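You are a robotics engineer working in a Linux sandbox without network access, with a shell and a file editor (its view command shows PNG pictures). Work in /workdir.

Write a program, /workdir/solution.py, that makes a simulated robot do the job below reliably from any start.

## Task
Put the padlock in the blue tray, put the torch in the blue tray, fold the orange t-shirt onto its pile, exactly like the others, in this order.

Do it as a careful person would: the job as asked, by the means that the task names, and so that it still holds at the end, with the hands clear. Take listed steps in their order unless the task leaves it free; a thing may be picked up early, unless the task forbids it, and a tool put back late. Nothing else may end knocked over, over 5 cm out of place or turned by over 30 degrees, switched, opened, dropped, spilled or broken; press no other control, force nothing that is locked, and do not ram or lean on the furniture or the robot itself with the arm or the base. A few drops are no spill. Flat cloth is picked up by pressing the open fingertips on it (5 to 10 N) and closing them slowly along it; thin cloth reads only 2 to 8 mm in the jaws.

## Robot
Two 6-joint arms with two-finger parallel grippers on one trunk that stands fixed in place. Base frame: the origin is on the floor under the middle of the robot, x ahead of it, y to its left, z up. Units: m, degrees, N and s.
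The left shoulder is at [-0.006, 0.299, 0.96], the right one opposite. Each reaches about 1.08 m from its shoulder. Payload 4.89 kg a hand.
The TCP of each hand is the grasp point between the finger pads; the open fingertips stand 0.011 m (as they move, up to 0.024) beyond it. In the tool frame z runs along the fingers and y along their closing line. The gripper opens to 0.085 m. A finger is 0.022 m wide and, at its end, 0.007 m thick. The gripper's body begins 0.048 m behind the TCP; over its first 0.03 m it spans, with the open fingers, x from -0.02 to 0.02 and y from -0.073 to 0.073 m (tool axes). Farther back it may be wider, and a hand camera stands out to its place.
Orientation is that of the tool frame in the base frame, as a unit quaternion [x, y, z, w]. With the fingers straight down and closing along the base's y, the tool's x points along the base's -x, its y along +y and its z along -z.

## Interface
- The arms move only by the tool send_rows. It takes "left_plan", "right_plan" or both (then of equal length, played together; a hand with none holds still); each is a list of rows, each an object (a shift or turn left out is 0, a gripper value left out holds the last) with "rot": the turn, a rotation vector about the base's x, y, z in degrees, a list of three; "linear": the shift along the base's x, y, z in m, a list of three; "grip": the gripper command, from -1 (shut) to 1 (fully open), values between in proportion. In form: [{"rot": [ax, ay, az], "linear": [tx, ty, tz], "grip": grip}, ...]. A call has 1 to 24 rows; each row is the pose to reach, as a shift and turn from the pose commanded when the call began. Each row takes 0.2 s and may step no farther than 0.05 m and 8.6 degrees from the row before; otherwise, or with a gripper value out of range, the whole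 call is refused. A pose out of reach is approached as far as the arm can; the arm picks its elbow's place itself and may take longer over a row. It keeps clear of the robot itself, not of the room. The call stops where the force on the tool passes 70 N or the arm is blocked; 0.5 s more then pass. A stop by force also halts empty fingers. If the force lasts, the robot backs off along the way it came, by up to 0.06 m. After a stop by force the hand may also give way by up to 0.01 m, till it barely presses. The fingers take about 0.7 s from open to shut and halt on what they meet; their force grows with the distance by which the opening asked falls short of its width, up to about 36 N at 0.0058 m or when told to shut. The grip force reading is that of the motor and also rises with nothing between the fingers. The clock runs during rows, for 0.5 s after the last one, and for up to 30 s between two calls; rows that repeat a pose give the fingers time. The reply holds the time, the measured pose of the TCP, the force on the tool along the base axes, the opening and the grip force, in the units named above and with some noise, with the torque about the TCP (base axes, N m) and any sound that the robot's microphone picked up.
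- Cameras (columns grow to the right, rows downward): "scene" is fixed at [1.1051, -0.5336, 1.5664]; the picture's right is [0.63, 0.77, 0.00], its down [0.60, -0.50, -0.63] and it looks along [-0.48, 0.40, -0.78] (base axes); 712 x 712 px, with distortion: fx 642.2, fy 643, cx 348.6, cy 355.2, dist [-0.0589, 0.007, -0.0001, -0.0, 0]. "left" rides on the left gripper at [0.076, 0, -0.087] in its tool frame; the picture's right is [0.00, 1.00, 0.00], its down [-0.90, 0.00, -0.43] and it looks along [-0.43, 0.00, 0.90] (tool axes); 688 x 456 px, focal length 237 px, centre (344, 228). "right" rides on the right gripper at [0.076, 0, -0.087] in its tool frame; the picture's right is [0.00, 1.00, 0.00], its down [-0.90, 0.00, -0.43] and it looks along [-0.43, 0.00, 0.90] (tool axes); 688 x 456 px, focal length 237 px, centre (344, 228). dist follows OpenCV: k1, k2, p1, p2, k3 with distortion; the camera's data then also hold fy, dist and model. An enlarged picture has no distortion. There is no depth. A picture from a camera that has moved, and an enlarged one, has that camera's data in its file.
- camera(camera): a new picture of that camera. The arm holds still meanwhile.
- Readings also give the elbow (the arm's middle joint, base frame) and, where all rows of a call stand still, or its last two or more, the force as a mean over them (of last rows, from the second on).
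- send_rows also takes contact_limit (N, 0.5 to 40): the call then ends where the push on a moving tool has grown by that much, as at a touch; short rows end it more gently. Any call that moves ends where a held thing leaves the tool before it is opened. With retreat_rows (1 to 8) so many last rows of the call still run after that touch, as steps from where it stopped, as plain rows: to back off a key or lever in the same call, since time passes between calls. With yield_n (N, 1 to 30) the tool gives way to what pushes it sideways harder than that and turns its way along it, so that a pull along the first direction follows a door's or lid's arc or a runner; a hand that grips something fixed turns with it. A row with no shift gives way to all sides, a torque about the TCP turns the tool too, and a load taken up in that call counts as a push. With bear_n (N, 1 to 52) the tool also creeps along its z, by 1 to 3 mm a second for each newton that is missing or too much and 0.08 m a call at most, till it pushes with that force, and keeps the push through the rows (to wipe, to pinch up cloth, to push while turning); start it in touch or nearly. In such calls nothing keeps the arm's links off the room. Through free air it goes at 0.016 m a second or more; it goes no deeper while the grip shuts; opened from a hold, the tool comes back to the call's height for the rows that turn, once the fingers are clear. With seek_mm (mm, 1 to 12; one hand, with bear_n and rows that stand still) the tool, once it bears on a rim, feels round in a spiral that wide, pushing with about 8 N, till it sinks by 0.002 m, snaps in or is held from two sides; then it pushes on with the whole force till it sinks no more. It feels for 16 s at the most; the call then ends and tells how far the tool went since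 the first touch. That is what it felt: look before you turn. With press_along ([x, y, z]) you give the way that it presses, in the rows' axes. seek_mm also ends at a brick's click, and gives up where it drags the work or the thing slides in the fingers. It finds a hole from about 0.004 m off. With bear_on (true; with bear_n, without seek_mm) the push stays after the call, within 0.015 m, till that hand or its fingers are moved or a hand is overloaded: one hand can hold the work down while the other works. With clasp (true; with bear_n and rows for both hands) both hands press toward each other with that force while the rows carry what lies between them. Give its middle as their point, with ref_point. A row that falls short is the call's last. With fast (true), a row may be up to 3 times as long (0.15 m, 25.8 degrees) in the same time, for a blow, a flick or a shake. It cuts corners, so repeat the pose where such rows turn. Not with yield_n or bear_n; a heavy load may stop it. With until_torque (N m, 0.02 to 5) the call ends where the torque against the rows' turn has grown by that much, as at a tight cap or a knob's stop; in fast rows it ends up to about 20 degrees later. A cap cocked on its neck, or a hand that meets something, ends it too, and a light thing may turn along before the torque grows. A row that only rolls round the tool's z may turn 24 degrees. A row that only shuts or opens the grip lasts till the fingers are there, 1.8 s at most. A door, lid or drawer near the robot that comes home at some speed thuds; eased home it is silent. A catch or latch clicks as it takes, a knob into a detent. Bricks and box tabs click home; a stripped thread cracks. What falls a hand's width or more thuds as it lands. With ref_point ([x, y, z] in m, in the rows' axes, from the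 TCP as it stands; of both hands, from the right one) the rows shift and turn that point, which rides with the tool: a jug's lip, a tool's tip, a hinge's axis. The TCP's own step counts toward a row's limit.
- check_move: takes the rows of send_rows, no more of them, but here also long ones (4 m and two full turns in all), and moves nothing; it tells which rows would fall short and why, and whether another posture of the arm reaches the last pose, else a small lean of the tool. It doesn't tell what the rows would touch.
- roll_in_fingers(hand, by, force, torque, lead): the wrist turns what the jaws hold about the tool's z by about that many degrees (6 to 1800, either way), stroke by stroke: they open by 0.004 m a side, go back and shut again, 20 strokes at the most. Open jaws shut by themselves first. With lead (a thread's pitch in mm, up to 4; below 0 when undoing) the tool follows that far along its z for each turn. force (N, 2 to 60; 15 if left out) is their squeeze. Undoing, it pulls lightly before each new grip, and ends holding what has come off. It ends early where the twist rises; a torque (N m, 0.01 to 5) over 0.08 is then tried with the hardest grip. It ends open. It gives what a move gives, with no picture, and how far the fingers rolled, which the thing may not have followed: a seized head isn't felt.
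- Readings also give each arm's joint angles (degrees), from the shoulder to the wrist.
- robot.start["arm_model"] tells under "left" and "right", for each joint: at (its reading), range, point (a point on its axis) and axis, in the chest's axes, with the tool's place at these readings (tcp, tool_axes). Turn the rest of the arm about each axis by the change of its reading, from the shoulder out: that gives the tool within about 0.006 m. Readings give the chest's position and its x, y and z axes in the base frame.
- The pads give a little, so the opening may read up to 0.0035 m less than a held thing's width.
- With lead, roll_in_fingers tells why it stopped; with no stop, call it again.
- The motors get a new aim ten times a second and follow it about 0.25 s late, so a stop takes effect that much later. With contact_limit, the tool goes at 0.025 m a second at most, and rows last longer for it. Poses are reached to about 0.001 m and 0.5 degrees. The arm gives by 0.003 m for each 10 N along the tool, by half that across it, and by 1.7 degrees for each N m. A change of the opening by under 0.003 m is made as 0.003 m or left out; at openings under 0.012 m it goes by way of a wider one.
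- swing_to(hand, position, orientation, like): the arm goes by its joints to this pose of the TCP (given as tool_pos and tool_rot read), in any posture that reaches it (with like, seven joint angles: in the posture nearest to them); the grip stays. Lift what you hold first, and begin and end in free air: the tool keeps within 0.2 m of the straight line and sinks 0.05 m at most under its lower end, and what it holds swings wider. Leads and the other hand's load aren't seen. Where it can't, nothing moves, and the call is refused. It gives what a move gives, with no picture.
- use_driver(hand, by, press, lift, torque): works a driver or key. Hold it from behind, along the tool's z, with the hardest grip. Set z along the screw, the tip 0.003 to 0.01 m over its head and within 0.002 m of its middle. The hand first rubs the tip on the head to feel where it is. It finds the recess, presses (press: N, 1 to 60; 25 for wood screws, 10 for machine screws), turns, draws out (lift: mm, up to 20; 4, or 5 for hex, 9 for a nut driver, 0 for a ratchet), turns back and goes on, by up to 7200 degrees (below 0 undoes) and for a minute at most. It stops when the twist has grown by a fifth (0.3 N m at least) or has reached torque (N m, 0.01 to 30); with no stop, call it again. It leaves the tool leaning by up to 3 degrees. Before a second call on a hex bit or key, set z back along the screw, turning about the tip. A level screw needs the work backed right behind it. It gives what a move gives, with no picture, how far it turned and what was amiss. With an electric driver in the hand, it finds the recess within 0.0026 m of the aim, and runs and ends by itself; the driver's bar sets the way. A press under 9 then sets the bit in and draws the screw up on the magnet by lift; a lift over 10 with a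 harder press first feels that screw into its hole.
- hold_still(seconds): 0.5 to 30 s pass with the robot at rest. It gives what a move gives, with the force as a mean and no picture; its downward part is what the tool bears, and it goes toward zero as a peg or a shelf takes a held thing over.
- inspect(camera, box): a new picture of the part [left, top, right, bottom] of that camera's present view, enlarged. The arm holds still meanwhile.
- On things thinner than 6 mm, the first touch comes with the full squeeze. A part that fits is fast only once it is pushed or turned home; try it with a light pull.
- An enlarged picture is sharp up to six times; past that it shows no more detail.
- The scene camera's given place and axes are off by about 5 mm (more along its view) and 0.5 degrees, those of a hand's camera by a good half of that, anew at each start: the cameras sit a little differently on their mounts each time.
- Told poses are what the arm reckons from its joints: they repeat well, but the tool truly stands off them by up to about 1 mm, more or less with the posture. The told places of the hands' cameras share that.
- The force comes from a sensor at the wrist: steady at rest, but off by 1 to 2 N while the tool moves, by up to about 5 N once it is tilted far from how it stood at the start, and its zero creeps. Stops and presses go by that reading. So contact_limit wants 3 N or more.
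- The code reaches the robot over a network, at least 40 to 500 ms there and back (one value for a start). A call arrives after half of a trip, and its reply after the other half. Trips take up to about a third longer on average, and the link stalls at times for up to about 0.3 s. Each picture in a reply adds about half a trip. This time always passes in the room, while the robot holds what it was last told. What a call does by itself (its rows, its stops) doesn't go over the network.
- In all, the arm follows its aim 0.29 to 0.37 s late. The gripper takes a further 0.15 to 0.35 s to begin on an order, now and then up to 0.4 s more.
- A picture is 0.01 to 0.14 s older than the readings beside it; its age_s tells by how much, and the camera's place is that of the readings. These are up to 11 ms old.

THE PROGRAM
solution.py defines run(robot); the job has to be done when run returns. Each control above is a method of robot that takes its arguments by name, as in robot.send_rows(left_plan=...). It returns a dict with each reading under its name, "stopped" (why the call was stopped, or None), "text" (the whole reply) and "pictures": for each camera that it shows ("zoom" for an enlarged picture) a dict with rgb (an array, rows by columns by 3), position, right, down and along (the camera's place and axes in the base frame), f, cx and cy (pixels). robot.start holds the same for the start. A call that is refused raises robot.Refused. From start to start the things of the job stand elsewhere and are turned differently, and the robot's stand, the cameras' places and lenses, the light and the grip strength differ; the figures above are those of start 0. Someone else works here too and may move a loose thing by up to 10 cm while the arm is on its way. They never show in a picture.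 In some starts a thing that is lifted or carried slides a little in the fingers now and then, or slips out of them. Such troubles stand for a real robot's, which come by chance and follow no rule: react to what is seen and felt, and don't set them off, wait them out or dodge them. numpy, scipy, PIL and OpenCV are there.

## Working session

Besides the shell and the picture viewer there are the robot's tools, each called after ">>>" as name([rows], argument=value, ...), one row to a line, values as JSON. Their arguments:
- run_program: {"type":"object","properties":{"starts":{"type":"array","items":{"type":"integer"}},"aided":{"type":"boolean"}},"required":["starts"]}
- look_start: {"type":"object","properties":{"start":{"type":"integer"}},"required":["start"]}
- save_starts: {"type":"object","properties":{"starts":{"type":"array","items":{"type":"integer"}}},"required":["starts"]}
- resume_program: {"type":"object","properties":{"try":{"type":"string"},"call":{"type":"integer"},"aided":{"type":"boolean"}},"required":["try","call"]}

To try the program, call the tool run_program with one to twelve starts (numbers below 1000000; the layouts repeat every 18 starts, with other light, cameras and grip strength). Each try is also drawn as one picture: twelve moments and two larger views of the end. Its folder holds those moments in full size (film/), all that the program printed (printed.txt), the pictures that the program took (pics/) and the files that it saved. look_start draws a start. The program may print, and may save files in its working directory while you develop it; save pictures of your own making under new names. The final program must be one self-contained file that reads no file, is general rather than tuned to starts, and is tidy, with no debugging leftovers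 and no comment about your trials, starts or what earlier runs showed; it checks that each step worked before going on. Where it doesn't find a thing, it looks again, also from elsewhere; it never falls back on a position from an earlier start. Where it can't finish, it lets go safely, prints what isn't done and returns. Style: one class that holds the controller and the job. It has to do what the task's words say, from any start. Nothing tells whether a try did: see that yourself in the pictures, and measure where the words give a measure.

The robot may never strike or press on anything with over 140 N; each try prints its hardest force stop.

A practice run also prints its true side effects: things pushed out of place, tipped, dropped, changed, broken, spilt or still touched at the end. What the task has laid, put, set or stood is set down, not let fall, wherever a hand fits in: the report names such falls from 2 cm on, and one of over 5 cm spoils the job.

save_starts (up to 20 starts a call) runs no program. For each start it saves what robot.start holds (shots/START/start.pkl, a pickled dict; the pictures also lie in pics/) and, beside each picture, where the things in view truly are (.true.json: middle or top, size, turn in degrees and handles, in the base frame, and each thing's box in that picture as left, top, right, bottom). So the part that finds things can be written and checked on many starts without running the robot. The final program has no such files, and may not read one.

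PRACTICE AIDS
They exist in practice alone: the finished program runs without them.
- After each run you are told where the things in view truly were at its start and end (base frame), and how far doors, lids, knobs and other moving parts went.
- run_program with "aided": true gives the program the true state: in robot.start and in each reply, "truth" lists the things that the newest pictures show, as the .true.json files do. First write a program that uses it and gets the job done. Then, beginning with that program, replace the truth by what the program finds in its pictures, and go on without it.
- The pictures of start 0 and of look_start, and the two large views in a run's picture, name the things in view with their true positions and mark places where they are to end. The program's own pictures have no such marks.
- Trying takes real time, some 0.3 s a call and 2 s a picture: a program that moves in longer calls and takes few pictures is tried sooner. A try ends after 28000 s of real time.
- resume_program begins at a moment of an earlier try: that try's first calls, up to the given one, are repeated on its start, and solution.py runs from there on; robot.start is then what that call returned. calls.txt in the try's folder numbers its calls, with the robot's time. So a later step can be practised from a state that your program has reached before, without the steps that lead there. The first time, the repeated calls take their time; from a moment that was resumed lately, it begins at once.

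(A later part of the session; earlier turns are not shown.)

```bash
cd /workdir && sed -n 420,860p core.py
```

```text
    return best_of(rough["middle"] + shifts, rough["yaw"] + np.arange(-3, 4))


def on_shirt(neck, down, across=0.0):
    """The point of the shirt that lies this far down from the neck's peaks and across from its middle."""
    return placed(neck, NECK_DEPTH - down, across)


def find_collar(picture, guess, reach, z):
    """The neck's frame near a guess, by the dark seam of the front collar, with that seam's contrast."""
    cell, size = 0.0015, 80
    view = plan_view(picture, guess["middle"] - reach - size * cell, guess["middle"] + reach + size * cell, cell, z)
    shade = np.log(view["rgb"][..., 0] + np.float32(10))
    dips = np.clip(cv2.GaussianBlur(shade, (0, 0), 3.5) - cv2.GaussianBlur(shade, (0, 0), 0.8), -0.035, 0.035)
    angles = np.radians(np.linspace(-72, 72, 120))[:, None]
    seam = placed(dict(guess, middle=0), 0.02 - 0.103 * np.cos(angles), 0.087 * np.sin(angles))
    stencil = np.zeros((2 * size + 1, 2 * size + 1), np.float32)
    np.add.at(stencil, tuple(np.rint(seam / cell).astype(int).T + size), 1 / len(seam))
    score = cv2.matchTemplate(dips * shrunk(colour_mask(view, "cloth"), 4), stencil, cv2.TM_CCORR)
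    index = np.unravel_index(np.argmax(score), score.shape)
    return dict(middle=view["low"] + (np.array(index) + size) * cell, yaw=guess["yaw"], contrast=float(score[index]))


def covers(view, neck, top, bottom, width):
    """Whether the shirt fills this stretch down from its neck, as far as that can be seen."""
    body = patch(view, on_shirt(neck, (top + bottom) / 2), neck["yaw"], bottom - top, width) & view["known"]
    return body.any() and view["shirt"]["mask"][body].mean() > 0.98


def find_flat_shirt(view, slack):
    """The neck's frame if the body lies spread out, collar to the right, and wrinkles or flaps take no more than slack."""
    neck, mask = find_neck(view, -90), view["shirt"]["mask"]
    points = np.column_stack([view["x"][mask], view["y"][mask]])
    for _ in range(2):
        lower = np.abs(in_frame(neck, points)[:, 0] + 0.48) < 0.14
        if not lower.any():
            return None
        neck["yaw"] = heading(neck["middle"] - points[lower].mean(axis=0))
    tops, bottoms = ends_of(view["shirt"]["outline"], neck, (-0.15, 0.15))
    whole = ((bottoms - tops).min() > SHIRT_LENGTH - shoulder_drop(0.15) - slack
             and side_of(view["shirt"]["outline"], neck, 1, [-0.1])[0] > 0.32 - 2 * slack)
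    return neck if whole and neck["misfit"] < 0.006 and covers(view, neck, 0.07, 0.63, 0.41) else None


def find_corners(view, leg=0.036):
    """The outline's sharp convex corners, each with the points that follow it along either side."""
    outline = view["shirt"]["outline"]
    ring = trace(ndimage.gaussian_filter1d(np.vstack([outline, outline[:1]]), 1.5, axis=0, mode="wrap"), 0.003)
    reach = int(leg / 0.003)
    arriving, leaving = ring - np.roll(ring, reach, 0), np.roll(ring, -reach, 0) - ring
    turn = wrap(heading(leaving.T) - heading(arriving.T))
    turn *= np.sign(turn.sum())
    sharpest = (turn == ndimage.maximum_filter1d(turn, 2 * reach, mode="wrap")) & (turn > 50)
    return [dict(tip=ring[index], turn=turn[index], sides=(np.roll(ring, -index, 0), np.roll(ring, -index - 1, 0)[::-1]))
            for index in np.flatnonzero(sharpest & lookup(view, view["known"], ring))]


def find_hem_corner(view, ends, neck):
    """A free corner of the hem, and which of the ends its straight edge runs to; (None, None) if there is none."""
    all_corners = [corner for corner in find_corners(view) if neck is None or gap(corner["tip"], neck["middle"]) > 0.12]
    found = [(np.inf, None, None)]
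    for corner in all_corners:
        name = min(ends, key=lambda end: gap(ends[end], corner["tip"]))
        line = ends[name] - corner["tip"]
        on_cuff = any(gap(side[index], other["tip"]) < 0.002 and gap(corner["tip"], other["tip"]) > 0.0028 * index
                      for other in all_corners for side in corner["sides"] for index in range(30, min(62, len(side))))
        if on_cuff or not (0.26 < np.linalg.norm(line) < 0.54 and 55 < corner["turn"] < 125):
            continue
        for side in corner["sides"]:
            leg = side[:66] - corner["tip"]
            swerve = abs(wrap(heading(leg[-1]) - heading(line)))
            if swerve < 20 and np.abs(leg @ toward(heading(leg[-1]) + 90)[:2]).max() < 0.015:
                found.append((swerve + abs(corner["turn"] - 90) / 2, corner["tip"], name))
    return min(found, key=lambda entry: entry[0])[1:]


def near_corner(outline, neck, down, across, rise):
    """The outline's corner about this place of the shirt, on the side nearer to the robot, or None."""
    side = -np.sign(toward(neck["yaw"] + 90)[0])
    near = np.linalg.norm(outline - on_shirt(neck, down, side * across), axis=1) < 0.18
    return extreme(outline[near], side * toward(neck["yaw"] + 90) + rise * toward(neck["yaw"])) if near.any() else None


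def face_up(view, neck):
    return find_collar(view["pictures"]["right"], neck, 0.025, TABLE + 0.005)["contrast"] > COLLAR_SHOWS


def inward_at(view, spot, radius=0.06):
    """The direction in which the cloth lies from a point of its outline."""
    near = view["shirt"]["mask"] & (np.hypot(view["x"] - spot[0], view["y"] - spot[1]) < radius)
    return unit([view["x"][near].mean() - spot[0], view["y"][near].mean() - spot[1]])


def in_frame(frame, points):
    return (points - frame["middle"]) @ np.array([toward(frame["yaw"])[:2], toward(frame["yaw"] + 90)[:2]]).T


def side_of(outline, frame, side, stations):
    """How far the outline reaches to this side of a frame's axis, at these stations along it."""
    along, across = in_frame(frame, outline).T
    near = np.abs(along - np.asarray(stations)[:, None]) < 0.008
    return side * np.where(near, side * across, -np.inf).max(axis=1)


def ends_of(outline, neck, stations):
    """How far down from the neck's peaks the outline begins and ends, at these stations across the shirt."""
    return [NECK_DEPTH + side_of(outline, dict(neck, yaw=neck["yaw"] + 90), side, stations) for side in (-1, 1)]


def shoulder_drop(across):
    """How far down from the neck's peaks the shoulder lies at this distance from the middle."""
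    return np.interp(np.abs(across), (0.089, 0.208), (0.016, 0.058))


class Job:
    def __init__(self, robot):
        self.robot = robot
        self.now = robot.start
        self.overview = []
        self.tray = self.pile = self.homes = None
        self.edge = self.end = None
        self.low = self.high = self.centre = None
        self.loaded = False

    # ------------------------------------------------------------ moving

    def position(self, hand):
        return np.array(self.now[hand + "_tool_pos"])

    def rotation(self, hand):
        return Rot.from_quat(self.now[hand + "_tool_rot"])

    def opening(self, hand):
        return self.now[hand + "_gripper_width"]

    def force(self, hand):
        return np.array(self.now.get(hand + "_mean force", self.now[hand + "_contact_force"]))

    def send(self, **plan):
        try:
            self.now = self.robot.send_rows(**plan)
        except self.robot.Refused as refusal:
            raise Setback(f"a move was refused ({refusal})") from refusal
        return self.now["stopped"]

    def move(self, step=0.048, rest=0, **ways):
        """Goes through waypoints (position, rotation, opening); None keeps a value. Returns why it stopped."""
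        options = {key: ways.pop(key) for key in list(ways) if key not in HANDS}
        ways = {hand: way if isinstance(way, list) else [way] for hand, way in ways.items()}
        turn = 8.2
        if step > 0.05:
            options["fast"] = True
            turn = min(22.0, 200 * step)
        poses = {hand: [(self.position(hand), self.rotation(hand), None)] for hand in ways}
        for index in range(max(map(len, ways.values()))):
            legs, count = {}, 1
            for hand, way in ways.items():
                position, rotation, opening = (*(way[index] if index < len(way) else ()), None, None, None)[:3]
                start, facing = poses[hand][-1][:2]
                position = start if position is None else np.array(position, float)
                first, last = attitude(hand, start, facing), attitude(hand, position, facing if rotation is None else rotation)
                probe = from_attitude(np.linspace(first, last, 9))
                legs[hand] = (start, position, first, last, opening)
                count = max(count, int(np.ceil(np.linalg.norm(position - start) / step)),
                            int(np.ceil(8 * np.degrees((probe[1:] * probe[:-1].inv()).magnitude().max()) / turn)))
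            for hand, (start, position, first, last, opening) in legs.items():
                poses[hand] += [(start + (position - start) * share, from_attitude(first + (last - first) * share), opening)
                                for share in np.arange(1, count + 1) / count]
        return self.play({hand: way[1:] + [(*way[-1][:2], None)] * rest for hand, way in poses.items()}, options)

    def play(self, poses, options):
        total = len(next(iter(poses.values())))
        origin = {hand: (self.position(hand), self.rotation(hand)) for hand in poses}
        for first in range(0, total, 24):
            plan = {}
            for hand in poses:
                start, facing = origin[hand]
                rows = plan[hand + "_plan"] = []
                for position, rotation, opening in poses[hand][first:first + 24]:
                    rows.append({"linear": (position - start).tolist(),
                                 "rot": (rotation * facing.inv()).as_rotvec(degrees=True).tolist()})
                    if opening is not None:
                        rows[-1]["grip"] = float(np.clip(2 * opening / OPEN - 1, -1, 1))
                    origin[hand] = (position, rotation)
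            if self.send(**plan, **options):
                break
        return self.now["stopped"]

    def travel(self, **goals):
        return self.move(0.1, **goals)

    def twist(self, hand):
        return attitude(hand, self.position(hand), self.rotation(hand))[2]

    def grip(self, hand, opening):
        return self.move(**{hand: (None, None, opening)})

    # ------------------------------------------------------------ looking

    def picture(self, camera):
        picture = dict(self.robot.camera(camera=camera)["pictures"][camera])
        if camera in HANDS:
            clear = np.ones(picture["rgb"].shape[:2], np.uint8)
            if self.opening(camera) > OPEN - 0.006:
                mirrored = np.array([clear.shape[1], 0]) + FINGER_OUTLINE * (-1, 1)
                cv2.fillPoly(clear, [FINGER_OUTLINE], 0)
                cv2.fillPoly(clear, [mirrored], 0)
            else:
                clear[232:] = 0
            picture["clear"] = clear
        return picture

    def viewpoint(self, hand, spot, height, yaw=0.0):
        """A pose that holds the hand's camera as nearly as it can straight over the spot."""
        away = unit(at(spot, 0) - at(shoulder(hand), 0))
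        for back in np.arange(0, 0.7, 0.02):
            camera = at(spot, TABLE + height) - back * away
            slant = np.degrees(np.arctan2(back * away @ toward(yaw), height))
            for extra in (-8, -3):
                rotation = turned(yaw, slant + extra)
                position = camera - rotation.apply([0.076, 0, -0.087])
                if reachable(hand, position, rotation, 18):
                    return position, rotation, OPEN
        raise Setback("no place to look from")

    def park(self, hand):
        return np.array([0.5, 0.55 * SIDE[hand], 1.2]), turned(0, 10), OPEN

    def survey(self):
        """Finds the table's edges, the tray and the pile from above."""
        self.travel(**{hand: (np.array([0.6, y, 1.33]), turned(0, 8), OPEN)
                       for hand, y in (("left", 0.3), ("right", -0.5))})
        self.overview = pictures = [self.picture(hand) for hand in HANDS]
        self.edge = find_near_edge([plan_view(picture, (0.36, y - 0.4), (0.76, y + 0.4), 0.0025)
                                    for picture, y in zip(pictures, (0.1, -0.4))])
        self.pile = self.search(lambda picture, low, high, _: find_pile(picture, (low[0], -1.25), high, 0.005), pictures[::-1])
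        self.tray = self.search(find_tray, pictures)
        if self.pile is None or self.tray is None:
            raise Setback("the tray or the pile is not to be seen")
        self.end = find_left_end(pictures[0], self.edge, self.tray)

    # ------------------------------------------------------------ padlock and torch

    def nearer_hand(self, spot):
        return "left" if spot[1] > -0.12 else "right"

    def search(self, finder, pictures=()):
        """Runs a finder over the table on the given pictures, then on new ones from other places."""
        low, high = (self.edge - 0.02, -1.1), (self.edge + 0.6, 0.95)
        for picture in pictures:
            found = finder(picture, low, high, 0.002)
            if found:
                return found
        for hand, y in (("left", 0.3), ("left", 0.6), ("left", 0.0), ("right", -0.3), ("right", -0.7)):
            self.travel(**{hand: self.viewpoint(hand, (self.edge + 0.2, y), 0.45), OTHER[hand]: self.park(OTHER[hand])})
            found = finder(self.picture(hand), low, high, 0.002) or finder(self.picture("scene"), low, high, 0.002)
            if found:
                return found
        return None

    def look_closely(self, hand, finder, rough, height):
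        """Looks from straight above, again while the thing is not under the camera."""
        for _ in range(3):
            self.travel(**{hand: self.viewpoint(hand, rough["middle"], height)})
            found = finder(self.picture(hand), rough["middle"] - 0.22, rough["middle"] + 0.22, 0.001)
            if found is None:
                raise Setback("lost sight of it")
            if gap(found["middle"], rough["middle"]) < 0.03:
                break
            rough = found
        return found

    def carry_plan(self, hand, thing, spot, yaw):
        """The tool's rotations for taking a thing and for setting it down level, its length along yaw."""
        best = None
        for lean in (0, 8, -8, 16, -16, 24, -24, 32, -32):
            for take in (thing["yaw"], thing["yaw"] + 180):
                for put in (yaw, yaw + 180):
                    poses = [(at(place, TABLE + rise), turned(angle, lean))
                             for place, angle in ((thing["middle"], take), (spot, put)) for rise in (0.02, 0.12)]
                    if all(reachable(hand, *pose, 20) for pose in poses):
                        cost = 8 * abs(lean) + sum(abs(joints(hand, *pose)[5]) for pose in poses) / 8
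                        if best is None or cost < best[0]:
                            best = (cost, poses[0][1], poses[2][1])
        if best is None:
            raise Setback("out of reach")
        return best[1:]

    def beyond_tray(self, name, thing):
        """How far a thing stands out over the tray's inside, along the tray and across it."""
        size = THINGS[name]
        footprint = dict(middle=placed(thing, size["overhang"]), yaw=thing["yaw"],
                         length=size["length"] + 2 * size["overhang"] - 0.01, width=size["width"] - 0.012)
        points = in_frame(self.tray, corners(footprint))
        return (points - np.clip(points, -TRAY_INSIDE / 2, TRAY_INSIDE / 2)).sum(axis=0) / 2

    def nudge(self, hand, thing, excess):
        """Sweeps a thing that leans on the tray's rim into the tray with the fingertips."""
        outward = unit(placed(self.tray, *excess) - self.tray["middle"])
        rim = placed(self.tray, *np.where(excess == 0, in_frame(self.tray, placed(thing, 0.01)), np.sign(excess) * TRAY_INSIDE / 2))
        poses = [pinch_pose(hand, rim + out * outward, heading(outward) + 90, 0.025, floor=TABLE + TRAY_RIM + 0.002)
                 for out in (0.055, -0.008)]
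        self.travel(**{hand: (poses[0][0] + 0.05 * UP, poses[0][1], 0.025)})
        self.move(**{hand: poses[0]}, contact_limit=6)
        self.move(**{hand: poses[1]}, contact_limit=8)
        self.move(**{hand: (self.position(hand) + 0.08 * UP,)})

    def tray_spot(self, end):
        along = toward(90 + wrap(self.tray["yaw"] - 90, 180))[:2]
        return self.tray["middle"] + 0.033 * end * along

    def put_in_tray(self, name, end, count):
        def finder(picture, low, high, cell):
            return find_thing(picture, name, low, high, cell)

        pictures = () if count else self.overview
        thing, tray = self.search(finder, pictures), self.search(find_tray, pictures)
        if thing is None or tray is None:
            raise Setback(f"the {name} or the tray is not to be seen")
        hand = self.nearer_hand((thing["middle"] + tray["middle"]) / 2)
        if self.position(OTHER[hand])[1] * SIDE[hand] > -0.4:
            self.travel(**{OTHER[hand]: self.park(OTHER[hand])})
        self.tray = self.look_closely(hand, find_tray, tray, 0.3)
        thing = self.look_closely(hand, finder, thing, 0.24)
        excess = self.beyond_tray(name, thing)
        if np.abs(excess).max() < 0.002:
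            return
        if np.all(np.abs(in_frame(self.tray, thing["middle"])) < TRAY_INSIDE / 2 + 0.01):
            self.nudge(hand, thing, excess)
            raise Setback(f"the {name} leaned on the tray's rim")
        take, put = self.carry_plan(hand, thing, self.tray_spot(end), self.tray["yaw"] + 90)
        self.pick_up(hand, name, thing, take, finder)
        self.set_down(hand, name, end, put, (put * take.inv()).apply(toward(thing["yaw"]))[:2])
        self.travel(**{hand: self.viewpoint(hand, self.tray["middle"], 0.3)})
        picture = self.picture(hand)
        self.tray = refit_tray(picture, self.tray) or self.tray
        thing = finder(picture, self.tray["middle"] - 0.2, self.tray["middle"] + 0.2, 0.001)
        if thing is None or np.abs(self.beyond_tray(name, thing)).max() > 0.002:
            raise Setback(f"the {name} is not in the tray")

    def grasp_point(self, name, place, rotation, floor):
        """The TCP for holding a thing that lies at place, with the fingertips just clear of its floor."""
        along = rotation.apply(UP)
        height = tcp_for(at(place, floor + 0.004), rotation, THINGS[name]["width"])[2]
        middle = at(place, floor + THINGS[name]["height"] / 2 + 0.002)
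        return middle + along * (height - middle[2]) / along[2]

    def pick_up(self, hand, name, thing, take, finder):
        width = THINGS[name]["width"]
        grasp = self.grasp_point(name, thing["middle"], take, TABLE)
        self.travel(**{hand: (grasp + 0.07 * UP, take, OPEN)})
        again = finder(self.picture(hand), thing["middle"] - 0.15, thing["middle"] + 0.15, 0.001)
        if again is None or gap(again["middle"], thing["middle"]) > 0.012:
            raise Setback(f"the {name} has been moved")
        self.move(**{hand: [(grasp + 0.05 * UP, take, width + 0.022), (grasp + 0.032 * UP, take)]}, rest=1)
        touched = self.move(**{hand: (grasp, take)}, contact_limit=6)
        if not touched:
            self.grip(hand, 0)
        if touched or abs(self.opening(hand) - width) > 0.007:
            self.move(**{hand: [(None, None, width + 0.022), (grasp + 0.1 * UP, take)]})
            raise Setback(f"the {name} did not come between the jaws")
        self.carry(hand, name, [(grasp + 0.02 * UP, take), (grasp + CARRY * UP, take)])

    def set_down(self, hand, name, end, put, pointing):
        """Carries the thing just over the tray's rim, checks where the tray is now, and lowers it to a touch."""
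        for _ in range(4):
            place = self.tray_spot(end) - THINGS[name]["overhang"] * pointing
            goal = self.grasp_point(name, place, put, TABLE + TRAY_FLOOR)
            self.carry(hand, name, (goal + (CARRY - TRAY_FLOOR) * UP, put))
            tray = refit_tray(self.picture(hand), self.tray) or self.tray_from_afar(OTHER[hand])
            if gap(tray["middle"], self.tray["middle"]) < 0.008 and abs(wrap(tray["yaw"] - self.tray["yaw"], 180)) < 5:
                break
            twist = Rot.from_euler("z", wrap(tray["yaw"] - self.tray["yaw"], 180), degrees=True)
            put, pointing, self.tray = twist * put, twist.apply(at(pointing, 0))[:2], tray
        self.move(**{hand: (goal - 0.004 * UP, put)}, contact_limit=5)
        if self.opening(hand) > 0.02 and self.position(hand)[2] > goal[2] + 0.018:
            self.move(**{hand: (self.position(hand) + 0.006 * UP,)})
            inward = unit(at(self.tray["middle"] - place, 0))
            self.move(**{hand: (self.position(hand) + 0.012 * inward,)})
            self.move(**{hand: (goal + 0.012 * inward - 0.004 * UP, put)}, contact_limit=5)
        here = self.position(hand)
        self.move(**{hand: [(None, None, THINGS[name]["width"] + 0.012), (), (here + 0.02 * UP,), (here + 0.1 * UP,)]})

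    def tray_from_afar(self, hand):
        tray = find_tray(self.picture("scene"), self.tray["middle"] - 0.3, self.tray["middle"] + 0.3, 0.002)
        return tray or self.tray

    def carry(self, hand, name, way):
        self.move(**{hand: way})
        if self.now["stopped"] or self.opening(hand) < THINGS[name]["width"] - 0.01:
            if self.opening(hand) > THINGS[name]["width"] - 0.01:
                self.move(**{hand: (self.position(hand) - CARRY * UP,)}, contact_limit=5)
            self.move(**{hand: [(None, None, THINGS[name]["width"] + 0.015), (self.position(hand) + 0.1 * UP,)]})
            raise Setback(f"the {name} slipped out of the jaws")

    # ------------------------------------------------------------ cloth

    def cloth_view(self, *pictures, z=TABLE + 0.005):
        """A plan of the table with the shirt's outline; the pile's place is left out."""
        low, high = (self.edge - 0.1, self.low - 0.3), (self.edge + 0.7, self.high + 0.2)
        view, nearest = None, None
        for picture in pictures:
            part, camera = plan_view(picture, low, high, 0.0025, z), picture["position"]
            raised = camera[:2] + (corners(self.pile) - camera[:2]) * (camera[2] - z) / (camera[2] - TABLE - PILE_HEIGHT)
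            hull = cv2.convexHull(((np.vstack([raised, corners(self.pile)]) - low) / 0.0025)[:, ::-1].astype(np.int32))
            part["seen"] &= ~grown(cv2.fillConvexPoly(np.zeros(part["seen"].shape, np.uint8), hull, 1), 7)
            distance = np.where(part["seen"], np.hypot(part["x"] - camera[0], part["y"] - camera[1]), np.inf)
            if view is None:
                view, nearest = part, distance
            else:
                view["rgb"][distance < nearest] = part["rgb"][distance < nearest]
                view["seen"] |= part["seen"]
        view["seen"] &= view["x"] > self.edge
        view["known"] = shrunk(view["seen"], 4)
        found = pieces(view, grown(shrunk(colour_mask(view, "cloth"), 1), 1), 0.004)
        if not found:
            raise Setback("the shirt is not to be seen")
        view["shirt"] = found[0]
        return view

    def slide_tray(self, shift):
        """Takes the tray by the rim at its left end and slides it over the table."""
        along = toward(90 + wrap(self.tray["yaw"] - 90, 180))
        rim = at(self.tray["middle"], TABLE + TRAY_RIM + 0.011) + 0.083 * along
        goal = rim + at(shift, 0)
        for lean in range(0, 44, 4):
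            rotation = turned(heading(along) - 90, lean)
            if all(reachable("left", place + rise * UP, rotation, 20) for place in (rim, goal) for rise in (0, 0.06)):
                break
        else:
            raise Setback("the tray is out of reach")
        self.travel(left=[(rim + 0.06 * UP, rotation, 0.03), (), ()])
        self.move(left=(rim + 0.025 * UP,))
        if not self.move(left=(rim,), contact_limit=8):
            self.grip("left", 0)
            if 0.001 < self.opening("left") < 0.012:
                self.move(0.03, left=[(goal,), ()])
                self.tray = dict(self.tray, middle=self.tray["middle"] + shift)
        self.move(0.03, left=[(None, None, 0.03), (), (self.position("left") + 0.06 * UP,)])

    def move_tray(self, goal):
```

```bash
cd /workdir && sed -n 860,1400p core.py
```

```text
    def move_tray(self, goal):
        for _ in range(4):
            self.tray = self.look_closely("left", find_tray, self.tray, 0.3)
            if gap(self.tray["middle"], goal) < 0.02:
                return
            self.slide_tray(goal - self.tray["middle"])
        raise Setback("the tray does not slide")

    def look_at_pile(self, guess):
        """Finds the pile near a guess; returns the picture."""
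        self.travel(right=self.viewpoint("right", guess["middle"], 0.46, guess["yaw"] + 90), rest=1)
        picture, height = self.picture("right"), PILE_HEIGHT + 0.008 * self.loaded
        low, high = guess["middle"] - 0.34, guess["middle"] + 0.34
        rough = find_pile(picture, low, high, 0.005, guess["yaw"] + np.arange(-45, 46, 5), height)
        if rough is None:
            raise Setback("the pile is not to be seen")
        self.pile = find_pile(picture, low, high, 0.0025, rough["yaw"] + np.arange(-4, 5), height) or rough
        return picture

    def slide_pile(self, goal):
        """Slides the pile along an arc: by pressing on its top, or by pushing its side once the shirt is on it."""
        pile, loaded, turn = self.pile, self.loaded, goal["yaw"] - self.pile["yaw"]
        course = heading(goal["middle"] - pile["middle"]) - pile["yaw"] - turn / 2
        length = gap(goal["middle"], pile["middle"]) / np.sinc(turn / 360)
        turn = np.clip(turn, -125 * length, 125 * length)
        slant = wrap(course, 90)
        if loaded and abs(slant) > 28:
            length *= np.cos(np.radians(slant)) / np.cos(np.radians(28))
            course, slant = course - slant + 28 * np.sign(slant), 28 * np.sign(slant)
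        contact = -0.045 * np.radians(turn) / length * toward(course + 90)[:2]
        twist = heading(at(pile["middle"] + goal["middle"], 0) / 2 - shoulder("right")) - turn / 2
        if loaded:
            normal, half = toward(course - slant)[:2], np.array([PILE_LENGTH, PILE_WIDTH]) / 2
            contact -= toward(course)[:2] * (contact @ normal + half @ np.abs(normal)) / np.cos(np.radians(slant))
            contact = np.where(np.abs(normal) > 0.5, contact - 0.011 * normal, np.clip(contact, 0.06 - half, half - 0.06))
            twist += wrap(pile["yaw"] + course - slant - twist, 180)
        shares = np.linspace(0, 1, 9)
        frames = [dict(yaw=pile["yaw"] + share * turn, middle=pile["middle"] + share * length * np.sinc(share * turn / 360)
                       * toward(pile["yaw"] + course + share * turn / 2)[:2]) for share in shares]
        spots = [at(placed(frame, *contact), TABLE + (0.004 if loaded else PILE_HEIGHT)) for frame in frames]
        outward = heading(spots[4] - shoulder("right")) - turn / 2
        for lean in range(0, 40, 3):
            rotations = [from_attitude([*lean * toward(outward + share * turn)[:2], twist + share * turn]) for share in shares]
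            way = [(tcp_for(spot, rotation, OPEN) + 0.046 * abs(rotation.apply([0, 1.0, 0])[2]) * UP, rotation)
                   for spot, rotation in zip(spots, rotations)]
            if all(reachable("right", *pose, 16) for pose in way):
                break
        else:
            raise Setback("the pile is out of reach")
        behind = -0.025 * toward(pile["yaw"] + course - slant) if loaded else 0.006 * UP
        self.travel(right=[(way[0][0] + behind + 0.08 * UP, way[0][1], OPEN), (way[0][0] + behind + 0.02 * UP,), (way[0][0] + behind,)])
        if loaded:
            self.move(0.025, right=way)
        else:
            self.move(right=way[0], bear_n=10, rest=5)
            sunk = (self.position("right") - way[0][0]) * UP
            self.move(0.025, right=[(position + sunk, rotation) for position, rotation in way[1:]], bear_n=10)
        behind = -0.015 * toward(pile["yaw"] + turn + course - slant) if loaded else 0.01 * UP
        here = self.position("right") + behind
        self.travel(right=[(here,), held("right", here + 0.09 * UP, self.twist("right"))])
        return frames[-1]

    def move_pile(self, goal):
        """Slides the pile in stages, with a look after each, till it is near the goal."""
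        for _ in range(6):
            offset, turn = goal["middle"] - self.pile["middle"], goal["yaw"] - self.pile["yaw"]
            if np.linalg.norm(offset) < (0.024 if self.loaded else 0.018):
                break
            share = 0.6 if self.loaded and np.linalg.norm(offset) > 0.15 else 1
            self.look_at_pile(self.slide_pile(dict(middle=self.pile["middle"] + share * offset, yaw=self.pile["yaw"] + share * turn)))

    def make_room(self):
        """Slides the tray and the pile apart as far as the spread shirt needs."""
        self.look_at_pile(self.pile)
        self.homes = self.homes or dict(tray=self.tray, pile=self.pile)
        ys = corners(self.tray)[:, 1]
        shift = min(max(0.5, corners(self.homes["pile"])[:, 1].max() + 0.95) - ys.min(), self.end - 0.02 - ys.max())
        if shift > 0.03:
            self.move_tray(self.tray["middle"] + (0, shift))
        self.high = corners(self.tray)[:, 1].min()
        lack = max(0.9 - self.high, 0.35) + corners(self.homes["pile"])[:, 1].max()
        self.move_pile(dict(self.homes["pile"], middle=self.homes["pile"]["middle"] - (0, lack + 0.02 if lack > 0.02 else 0)))
        self.low = corners(self.pile)[:, 1].max()
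        self.centre = min(max(0.08 * (self.edge > 0.57), self.low + 0.44), self.high - 0.41)

    def holds_cloth(self, hand):
        return 0.0008 < self.opening(hand) < 0.02

    def haul(self, holding, step=0.075, **ways):
        """Moves with cloth in these hands."""
        if self.move(step, **ways) or not all(map(self.holds_cloth, holding)):
            raise Setback("the shirt slipped out of the jaws")

    def pinch(self, **grasps):
        """Presses the open fingertips on the cloth at these poses and shuts them."""
        rise = tip_length(0) - tip_length(PINCH)
        self.travel(**{hand: [(position + 0.05 * UP, rotation, PINCH), (position + 0.02 * UP,), (position + 0.005 * UP,),
                              (position,), (), (position + rise * UP, None, 0), (), (), (), ()]
                       for hand, (position, rotation) in grasps.items()})
        if not all(map(self.holds_cloth, grasps)):
            raise Setback("a pinch missed the shirt")

    def tip_grasp(self, hand, view, tip, prefer=0.0):
        """The pose for pinching a point of the outline, just inside it."""
        inward = inward_at(view, tip)
        return pinch_pose(hand, tip + 0.022 * inward, heading(inward) + 90, PINCH, prefer)

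    def within_reach(self, view, hand):
        """The points of the shirt's outline that this hand can pinch on the table."""
        outline = view["shirt"]["outline"]
        return outline[(outline[:, 0] > self.edge + 0.025) & (np.linalg.norm(outline - shoulder(hand)[:2], axis=1) < 1.03)]

    def take_heap(self, pictures):
        """Takes the shirt with the right hand by the top of its heap, if it lies in one."""
        view = self.cloth_view(*pictures, z=TABLE + 0.07)
        mask = view["shirt"]["mask"]
        middle = (view["x"][mask].mean(), view["y"][mask].mean())
        if view["shirt"]["area"] > 0.07 or gap(middle, shoulder("right")) > 1.0:
            return False
        position, rotation = pinch_pose("right", middle, 90, 0.06, floor=TABLE + 0.075)
        self.travel(left=self.park("left"), right=(*above("right", position, rotation), 0.06))
        self.travel(right=[(position + 0.06 * UP, rotation), (position + 0.035 * UP,), (position + 0.015 * UP,),
                           (position,), (position + 0.002 * UP, None, 0), (), (), (), ()])
        return self.holds_cloth("right")

    def take_tip(self, view, tip, hands=HANDS):
        """Pinches a point of the outline with the first of these hands that reaches it; returns that hand."""
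        for hand in hands:
            if gap(tip, shoulder(hand)) < 1.01:
                grasp = self.tip_grasp(hand, view, tip)
                self.travel(**{hand: above(hand, *grasp), OTHER[hand]: self.park(OTHER[hand])})
                self.pinch(**{hand: grasp})
                return hand
        raise Setback("the shirt is out of reach")

    def take_lowest(self, hand, taker, length):
        """Lets the shirt hang from a hand, trails its lowest end on the table and pinches that end with the taker."""
        side, other = SIDE[hand], OTHER[hand]
        x = self.edge + 0.1
        limit = 0.42 - np.sqrt(0.8 ** 2 - (x - 0.06) ** 2)
        top = np.array([x, side * max(side * self.centre - 0.15, limit), 1.56])
        z = TABLE + length - 0.24

        def fits(place):
            return self.low - 0.1 < place[1] < self.high - 0.14 and gap(place, shoulder(hand)) < span(z) - 0.02

        options = [(far, angle) for far in np.arange(0.15, 0.46, 0.02) for angle in range(0, 80, 5)
                   if fits(top + far * toward(side * angle))]
        far, angle = max(options, key=lambda option: option[0] + 0.002 * option[1], default=(0.15, 0))
        direction = toward(side * angle)
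        here = self.position(hand)
        way = [here + 0.06 * UP, at(here * 0.3 + top * 0.7, 1.1), top, top,
               at(top + 0.12 * far * direction, TABLE + length + 0.04), at(top + 0.8 * far * direction, z), at(top + far * direction, z)]
        twists = np.interp(range(7), (0, 2), (self.twist(hand), heading(top - shoulder(hand))))
        away = (np.array([0.55, top[1] - 0.48 * side, 1.15]), turned(40 * side, 10))
        self.haul([hand], 0.085, **{hand: [held(hand, place, twist) for place, twist in zip(way, twists)],
                                    other: [(None, None, OPEN), away, (), (), (), (),
                                            self.viewpoint(other, top - 0.02 * direction, 0.36, 40 * side)]}, rest=1)
        view = self.cloth_view(self.picture(other))
        position, rotation = self.tip_grasp(taker, view, extreme(view["shirt"]["outline"], -direction))
        if taker == hand:
            place = at(np.maximum(way[-1][:2] - 0.06 * direction[:2], (0, self.low + 0.08)), TABLE + 0.09)
            self.travel(**{hand: held(hand, place, self.twist(hand)), other: self.park(other)})
            self.let_go(**{hand: (*above(hand, position, rotation), PINCH)})
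        self.pinch(**{taker: (position, rotation)})

    def pair(self, x, z, width, margin=0.0):
        """Poses that hold the fingertips side by side, no farther out than each reaches; they turn with the line between them."""
        ys = {hand: self.centre + side * width / 2 for hand, side in SIDE.items()}
        turn = wrap(90 - heading(self.tips("left") - self.tips("right")))
        return {hand: tips_at(hand, np.array([min(x, farthest(hand, y, z) - margin), y, z]), np.clip(self.twist(hand) + turn, -100, 100))
                for hand, y in ys.items()}

    def haul_pair(self, *pairs, rest=0):
        self.haul(HANDS, rest=rest, **{hand: [pair[hand] for pair in pairs] for hand in HANDS})

    def held_width(self):
        return np.linalg.norm(self.tips("left") - self.tips("right"))

    def stretch(self):
        """Lifts the shirt between the hands and draws them apart till it is taut; returns the width to hold it at."""
        width = min(0.68, self.held_width() - 0.02)
        self.haul_pair(self.raised(0.06), self.pair(self.edge + 0.16, 1.08, width), self.pair(self.edge - 0.01, 1.33, width), rest=1)
        extra = np.array([0, 0.84 - self.held_width(), 0]) / 2
        self.move(**{hand: (self.position(hand) + side * extra,) for hand, side in SIDE.items()}, contact_limit=3)
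        if not all(map(self.holds_cloth, HANDS)):
            raise Setback("the shirt slipped out of the jaws")
        return self.held_width() - 0.02

    def raised(self, rise):
        return {hand: held(hand, self.position(hand) + rise * UP, self.twist(hand)) for hand in HANDS}

    def tips(self, hand):
        return self.position(hand) + tip_length(0) * self.rotation(hand).apply(UP)

    def letting_go(self, hand):
        """Waypoints that open the jaws a little and draw them out of the cloth."""
        along = self.rotation(hand).apply(UP)
        back = self.position(hand) - 0.03 * along + 0.01 * UP
        return [(None, None, 0.035), (back,), (back - 0.06 * along, None, OPEN)]

    def let_go(self, **goals):
        """Lets go of the cloth, parts the hands and takes them to these poses."""
        ways = {hand: self.letting_go(hand) if self.opening(hand) < 0.03 else [(self.position(hand),)] * 3 for hand in goals}
        if abs(self.position("left")[1] - self.position("right")[1]) < 0.25:
            for hand, way in ways.items():
                way.append((way[-1][0] + (-0.03, 0.1 * SIDE[hand], 0.02),))
        self.travel(**{hand: way + [goals[hand]] for hand, way in ways.items()}, rest=1)

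    def look_down(self, y):
        """Lets go with both hands and maps the shirt from above, on either side of y."""
        self.let_go(**{hand: self.viewpoint(hand, (self.edge + 0.25, y + 0.19 * side), 0.48, 90 * side)
                       for hand, side in SIDE.items()})
        pictures = {hand: self.picture(hand) for hand in HANDS}
        return dict(self.cloth_view(*pictures.values()), pictures=pictures)

    def lay_by_ends(self, hand, length, sleeve=False):
        """From any hold to a sleeve in the right hand and the opposite hem corner in the left; lays the shirt so."""
        if not sleeve:
            self.take_lowest(hand, "right", length)
        self.take_lowest("right", "left", 0.72)
        width = self.stretch()
        self.haul_pair(self.pair(self.edge - 0.02, 1.18, width), self.pair(self.edge + 0.49, TABLE + 0.035, width, 0.02), rest=1)

    def take_two(self, view, left, right):
        """Pinches two points of the outline and stretches the shirt between them; returns the width to hold it at."""
        prefer = wrap(heading(left - right) - 90)
        self.pinch(left=self.tip_grasp("left", view, left, prefer + 30), right=self.tip_grasp("right", view, right, prefer - 30))
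        return self.stretch()

    def take_shoulder(self, width):
        """From the hem's corners: trails the shoulders onto the table and takes the left one with the right hand."""
        edge = self.edge
        far = min(edge + 0.45, *(farthest(hand, self.centre + side * width / 2, TABLE + 0.35) for hand, side in SIDE.items()))
        height = 0.75 - (far - edge)
        self.haul_pair(*(self.pair(x, TABLE + rise, width) for x, rise in (
            (edge - 0.05, 0.72), (edge - 0.06, height + 0.05), (far, height), (far, 0.16))))
        aside = held("left", self.position("left") + (-0.02, 0.37 - width / 2, 0.03), self.twist("left"))
        self.haul(["left"], left=[(), (), (), aside], rest=1,
                  right=self.letting_go("right") + [self.viewpoint("right", (edge + 0.2, self.centre), 0.42)])
        view = self.cloth_view(self.picture("right"))
        outline, neck = self.within_reach(view, "right"), find_neck(view, 180, 35)
        if not len(outline):
            raise Setback("the shirt's shoulder is out of reach")
< truncated lines 245-250 >
...he shirt, held by one of its sides, over the table's edge and flat onto the table."""
        edge = self.edge
        far = np.clip(farthest("left", self.centre, TABLE) + 0.08, edge + 0.48, edge + 0.52)
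        self.haul_pair(*(self.pair(x, TABLE + height, width, margin) for x, height, margin in (
            (edge - 0.06, 0.56, 0), (edge - 0.05, 0.36, 0), (edge + 0.12, 0.19, 0), (far - 0.08, 0.066, 0.06), (far, 0.026, 0))), rest=1)

    def lay_again(self, view):
        """Lays the shirt out anew by the best points that its outline shows; False if it shows none.

        Laying it by its near side turns it over. Held by the neck, it comes down with the other sleeve well on the
        table; held by that sleeve, it comes down whole. So the first hold serves for face down, the second for face up.
        """
        outlines = {hand: self.within_reach(view, hand) for hand in HANDS}
        if not all(map(len, outlines.values())):
            return False
        ends = {hand: extreme(outlines[hand], (1, side)) for hand, side in SIDE.items()}
        neck = find_neck(view, 0, 180)
        front = face_up(view, neck)
        aligned = abs(wrap(neck["yaw"] + 90)) < 22
        neck = neck if neck["misfit"] < NECK_FITS * (1.5 if front or aligned else 1) else None
        hem = neck and near_corner(outlines["left"], neck, 0.64, 0.2, -1)
        sleeve = neck and near_corner(outlines["right"], neck, 0.14, 0.3, 0.6)
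        halved = neck and hem is None and aligned and front
        corner, joined = (None, None) if halved else find_hem_corner(view, ends, neck)
        if hem is not None and abs(wrap(neck["yaw"] + 110)) < 45 and (front or joined != "left" or gap(corner, hem) < 0.1):
            top = nearest_on(outlines["right"], on_shirt(neck, *(BY_NECK if front else BY_SLEEVE)))
            self.lay_by_side(self.take_two(view, hem, top))
        elif joined == "left" and ends["left"][1] - corner[1] > 0.1 and gap(corner, shoulder("right")) < 1.02:
            width = self.take_two(view, ends["left"], corner)
            self.lay_by_side(self.take_shoulder(width) if width < 0.48 else width)
        elif joined:
            self.lay_by_ends(self.take_tip(view, corner), 0.76)
        elif sleeve is not None:
            self.lay_by_ends(self.take_tip(view, sleeve, ["right"]), 0.76, True)
        else:
            return False
        return True

    def lay_afresh(self, view):
        """Takes the shirt by the top of its heap, or else by the point that stands out most, and lays it by its ends."""
        if self.take_heap(view["pictures"].values()):
            return self.lay_by_ends("right", 0.52)
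        outline = view["shirt"]["outline"]
        near = np.min([np.linalg.norm(outline - shoulder(hand)[:2], axis=1) for hand in HANDS], axis=0) < 1.0
        points = outline[near & (outline[:, 0] > self.edge + 0.025)]
        if not len(points):
            raise Setback("the shirt is out of reach")
        self.lay_by_ends(self.take_tip(view, points[np.argmax(np.linalg.norm(points - outline.mean(axis=0), axis=1))]), 0.72)

    def spread(self):
        """Lays the shirt out till it is flat and face up, its collar to the right; returns the view and the neck's frame."""
        failures = 0
        for count in itertools.takewhile(self.has_time, itertools.count()):
            view = self.look_down(self.centre)
            neck = find_flat_shirt(view, 0.03 + 0.002 * count)
            if neck and face_up(view, neck):
                return view, neck
            try:
                if failures > 1 or count % 7 == 0 or view["shirt"]["area"] < 0.085 or not self.lay_again(view):
                    self.lay_afresh(view)
                failures = 0
            except Setback:
                failures += 1
                self.put_down()
        raise Setback("the shirt does not come to lie flat")

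    def guide(self, frames, offsets, twists, leans, step=0.06, rest=0):
        """Leads both hands' fingertips along, each at its offset from these frames, at the frames' heights."""
        self.haul(HANDS, step, rest=rest, **{
            hand: [tips_at(hand, at(placed(frame, offsets[hand]), frame["z"]), frame["yaw"] + twists[hand], leans[hand])
                   for frame in frames] for hand in HANDS})

    def fold_in_half(self, view, neck):
        """Lifts the shirt across its middle and lays it down to the left, so that the collar's half is on top."""
        outline, end = view["shirt"]["outline"], min(max(0.7 * (self.edge - 0.6), self.low + 0.07), self.high - 0.41)
        limits = {hand: min(farthest(hand, end - 0.03, 1.13), farthest(hand, end + 0.36, TABLE + 0.02)) for hand in HANDS}
        far = max(HANDS, key=limits.get)
        near, sides = OTHER[far], [side_of(outline, neck, side, [-0.345])[0] - 0.022 * side for side in (-1, 1)]
        downs = (sum(ends_of(outline, neck, (-0.15, 0.15))) - shoulder_drop(0.15)) / 2 + 0.01
        line = [on_shirt(neck, np.interp(across, (-0.15, 0.15), downs), across) for across in np.linspace(*sides, 60)]
        reached = [spot for spot in line if gap(spot, shoulder(far)) < 1.035 and gap(spot, line[0]) < limits[far] - self.edge]
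        spots = {near: line[0], far: (reached or line[:1])[-1]}
        width, yaw = gap(*spots.values()), heading(spots[far] - spots[near])
        if width < 0.27:
            raise Setback("the shirt's far side is out of reach")
        grasps = {hand: pinch_pose(hand, spot, yaw + 90, PINCH, yaw, least=16) for hand, spot in spots.items()}
        self.travel(**{hand: held(hand, position + (0, 0.04 * SIDE[hand], 0.12), yaw, 10) for hand, (position, _) in grasps.items()})
        self.pinch(**grasps)
        x = min(self.edge + 0.06, limits[far] - width)
        start, hanging = spots[near], np.array([x, end - 0.03])
        frames = [dict(middle=start + (hanging - start) * share, yaw=yaw * (1 - share), z=TABLE + height)
                  for share, height in ((0, 0.06), (0.4, 0.25), (1, 0.4))]
        holds = ({near: 0, far: width + 0.003}, dict.fromkeys(HANDS, 0), {near: 36, far: 0})
        self.guide(frames, *holds, rest=2)
        self.guide([dict(middle=np.array([x, end + shift]), yaw=0, z=TABLE + height)
                    for shift, height in ((-0.02, 0.365), (0.2, 0.155), (0.325, 0.045), (0.36, 0.016))], *holds, 0.05, 1)
        return dict(middle=np.array([x - sides[0], end + NECK_DEPTH]), yaw=-90.0)

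    def measure_half(self, neck):
        """The halved shirt's neck frame, how far down from the neck its fold lies, and its outline."""
        pictures = self.look_down(neck["middle"][1] + 0.15)["pictures"]
        view = self.cloth_view(*pictures.values(), z=TABLE + 0.008)
        outline, stations = view["shirt"]["outline"], np.linspace(-0.17, 0.11, 8)
        folds = ends_of(outline, neck, stations)[1]
        if not np.isfinite(folds).all():
            raise Setback("the halved shirt is not where it was laid")
        neck = dict(neck, yaw=neck["yaw"] + np.degrees(np.polyfit(stations, folds, 1)[0]))
        neck = find_collar(pictures["right"], neck, 0.07, TABLE + 0.008)
        length = np.median(ends_of(outline, neck, stations)[1])
        if neck["contrast"] < COLLAR_SHOWS or abs(length - 0.353) > 0.025 or not covers(view, neck, 0.07, 0.31, 0.34):
            raise Setback("the shirt's halves do not lie evenly")
        return neck, length, outline

    def working_place(self, limit):
        """The nearest place for the pile, all of it right of y = limit, where both hands can lay the shirt on it."""
        middles = np.stack(np.meshgrid(self.edge + np.arange(0.17, 0.42, 0.01), np.arange(-0.65, -0.1, 0.01)), -1).reshape(-1, 2)
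        needs = (("left", -0.16, -0.14, 0.985), ("right", 0.13, -0.14, 1.0), ("right", 0.13, 0.27, 1.02))
        options = []
        for yaw in np.arange(-50.0, 25.0, 2.5):
            spread = corners(dict(self.pile, middle=0, yaw=yaw)).max(axis=0)
            faults = [self.edge - middles[:, 0] + spread[0], middles[:, 1] + spread[1] - limit]
            faults += [np.linalg.norm(placed(dict(middle=middles, yaw=yaw), along, across) - shoulder(hand)[:2], axis=1) - reach
                       for hand, along, across, reach in needs]
            costs = (30 * np.maximum(faults, 0).sum(axis=0) + np.linalg.norm(middles - self.pile["middle"], axis=1)
                     + 0.004 * abs(yaw - self.pile["yaw"]))
            options.append((costs.min(), yaw, middles[np.argmin(costs)]))
        _, yaw, middle = min(options)
        return dict(middle=middle, yaw=yaw)

    def take_fold_line(self, neck, length, outline):
        """Pinches both ends of the near side's fold line; returns each hand's place along the finished fold."""
        top, bottom = np.ravel(ends_of(outline, neck, [-FOLD_LINE]))
        downs = {"right": max(0.058, top + 0.022, 2 * length - SHIRT_LENGTH + 0.03), "left": bottom - 0.018}
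        self.pinch(**{hand: pinch_pose(hand, on_shirt(neck, down, -FOLD_LINE), neck["yaw"] + 90, PINCH, neck["yaw"], TABLE + 0.001)
                      for hand, down in downs.items()})
        return {hand: length / 2 - down + 0.015 - 0.002 * SIDE[hand] for hand, down in downs.items()}

    def lay_on_pile(self, start, offsets):
        """Lifts the shirt by its fold line and lays it on the pile to and fro, so that both sides end underneath."""
        pile, top = self.pile, TABLE + PILE_HEIGHT
        holds = (offsets, dict.fromkeys(HANDS, 0), {"left": 28, "right": 0})
        over = placed(pile, 0, -0.06)
        self.guide([dict(middle=start["middle"] + (over - start["middle"]) * way, z=top + height,
                         yaw=start["yaw"] + (pile["yaw"] - start["yaw"]) * turn)
                    for way, turn, height in ((0, 0, 0.03), (0.05, 0.03, 0.25), (0.2, 0.2, 0.45), (0.45, 0.45, 0.53),
                                              (0.75, 0.72, 0.53), (1, 1, 0.53))], *holds, rest=3)
        self.loaded = True
        self.guide([dict(middle=placed(pile, 0, across), yaw=pile["yaw"], z=top + height)
                    for across, height in TO_AND_FRO], *holds, 0.04, 1)
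        self.let_go(left=self.park("left"), right=held("right", at(pile["middle"], 1.1), self.twist("right")))

    def fold_error(self):
        """By how much the laid shirt stands out over its pile, or its collar is off the place of the others'."""
        pile, z = self.pile, TABLE + PILE_HEIGHT + 0.008
        picture = self.look_at_pile(pile)
        view = plan_view(picture, pile["middle"] - 0.32, pile["middle"] + 0.32, 0.002, z)
        points = in_frame(pile, pieces(view, shrunk(grown(colour_mask(view, "cloth"), 1), 1), 0.02)[0]["outline"]) - (0.008, 0)
        beyond = (np.abs(points) - (0.179, 0.1415)).max()
        collar = find_collar(picture, dict(pile, middle=placed(pile, 0.165)), 0.05, z)
        if collar["contrast"] < COLLAR_SHOWS:
            return np.inf
        return max(beyond, np.abs(in_frame(pile, collar["middle"]) - (0.165, 0)).max())

    def fold_onto_pile(self):
        """Halves the spread shirt, brings the pile within both hands' reach and lays the shirt on it."""
        guess = self.fold_in_half(*self.spread())
        for last in (False, True):
            neck, length, outline = self.measure_half(guess)
            self.look_at_pile(self.pile)
            self.move_pile(self.working_place(outline[:, 1].min() - 0.04))
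            try:
                offsets = self.take_fold_line(neck, length, outline)
                break
            except Setback:
                if last:
                    raise
        self.lay_on_pile(dict(neck, middle=on_shirt(neck, length / 2, -FOLD_LINE)), offsets)

    def put_down(self):
        """Lets go of the cloth; what hangs from a hand is first laid on the clear part of the table."""
        holding = [hand for hand in HANDS if self.holds_cloth(hand) and self.tips(hand)[2] > TABLE + 0.02][-1:]
        self.let_go(**{hand: self.park(hand) for hand in HANDS if hand not in holding})
        for hand in holding:
            y, twist, here = min(0.12, self.high - 0.22), self.twist(hand), self.position(hand)
            way = (at(here, max(here[2], 1.2)), np.array([self.edge + 0.12, y, 1.48]), np.array([self.edge + 0.3, y, 0.82]))
            self.move(0.075, **{hand: [held(hand, place, twist) for place in way]})
            self.loaded = False
            self.let_go(**{hand: self.park(hand)})

    def clear_pile(self):
        """Takes a badly laid shirt off the pile by a shoulder."""
        for along, across in ((0.1, -0.1), (0.1, 0.1), (0, 0)):
            grasp = pinch_pose("right", placed(self.pile, along, across), 90, PINCH, floor=TABLE + PILE_HEIGHT + 0.002)
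            self.let_go(right=(*above("right", *grasp), PINCH))
            with contextlib.suppress(Setback):
                self.pinch(right=grasp)
                break
        self.put_down()
        self.loaded = False

    def put_back(self):
        """Returns the pile and the tray to where they stood."""
        self.put_down()
        self.look_at_pile(self.pile)
        self.move_pile(self.homes["pile"])
        self.travel(right=self.park("right"))
        self.move_tray(self.homes["tray"]["middle"])
        self.travel(left=self.park("left"))
        if gap(self.pile["middle"], self.homes["pile"]["middle"]) > 0.04:
            raise Setback("the pile is not back in its place")

    # ------------------------------------------------------------ the job

    def fold_shirt(self, count):
        if count:
            self.put_down()
        if self.loaded:
            self.clear_pile()
        self.make_room()
        self.fold_onto_pile()
        if self.fold_error() > NEAT:
            raise Setback("the shirt does not lie neatly on its pile")

    def has_time(self, _=None):
        return self.now["time_s"] < PATIENCE

    def attempt(self, what, step, times):
        """Repeats a step till it works; if it never does, prints what is not done and returns False."""
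        for count in range(times):
            try:
                step(count)
                return True
            except Setback as setback:
                reason = setback
            if not self.has_time():
                break
        print(f"Not done: {what} ({reason}).")
        return False

    def work(self):
        steps = [("finding the things on the table", lambda count: self.survey(), 2),
                 ("putting the padlock in the tray", lambda count: self.put_in_tray("padlock", 1, count), 8),
                 ("putting the torch in the tray", lambda count: self.put_in_tray("torch", -1, count), 8),
                 ("folding the shirt onto its pile", self.fold_shirt, 8)]
        while steps and self.attempt(*steps.pop(0)):
            pass
        for what, *_ in steps:
            print(f"Not done: {what}.")
        if self.homes:
            self.attempt("returning the pile and the tray", lambda count: self.put_back(), 3)


def run(robot):
    Job(robot).work()
```

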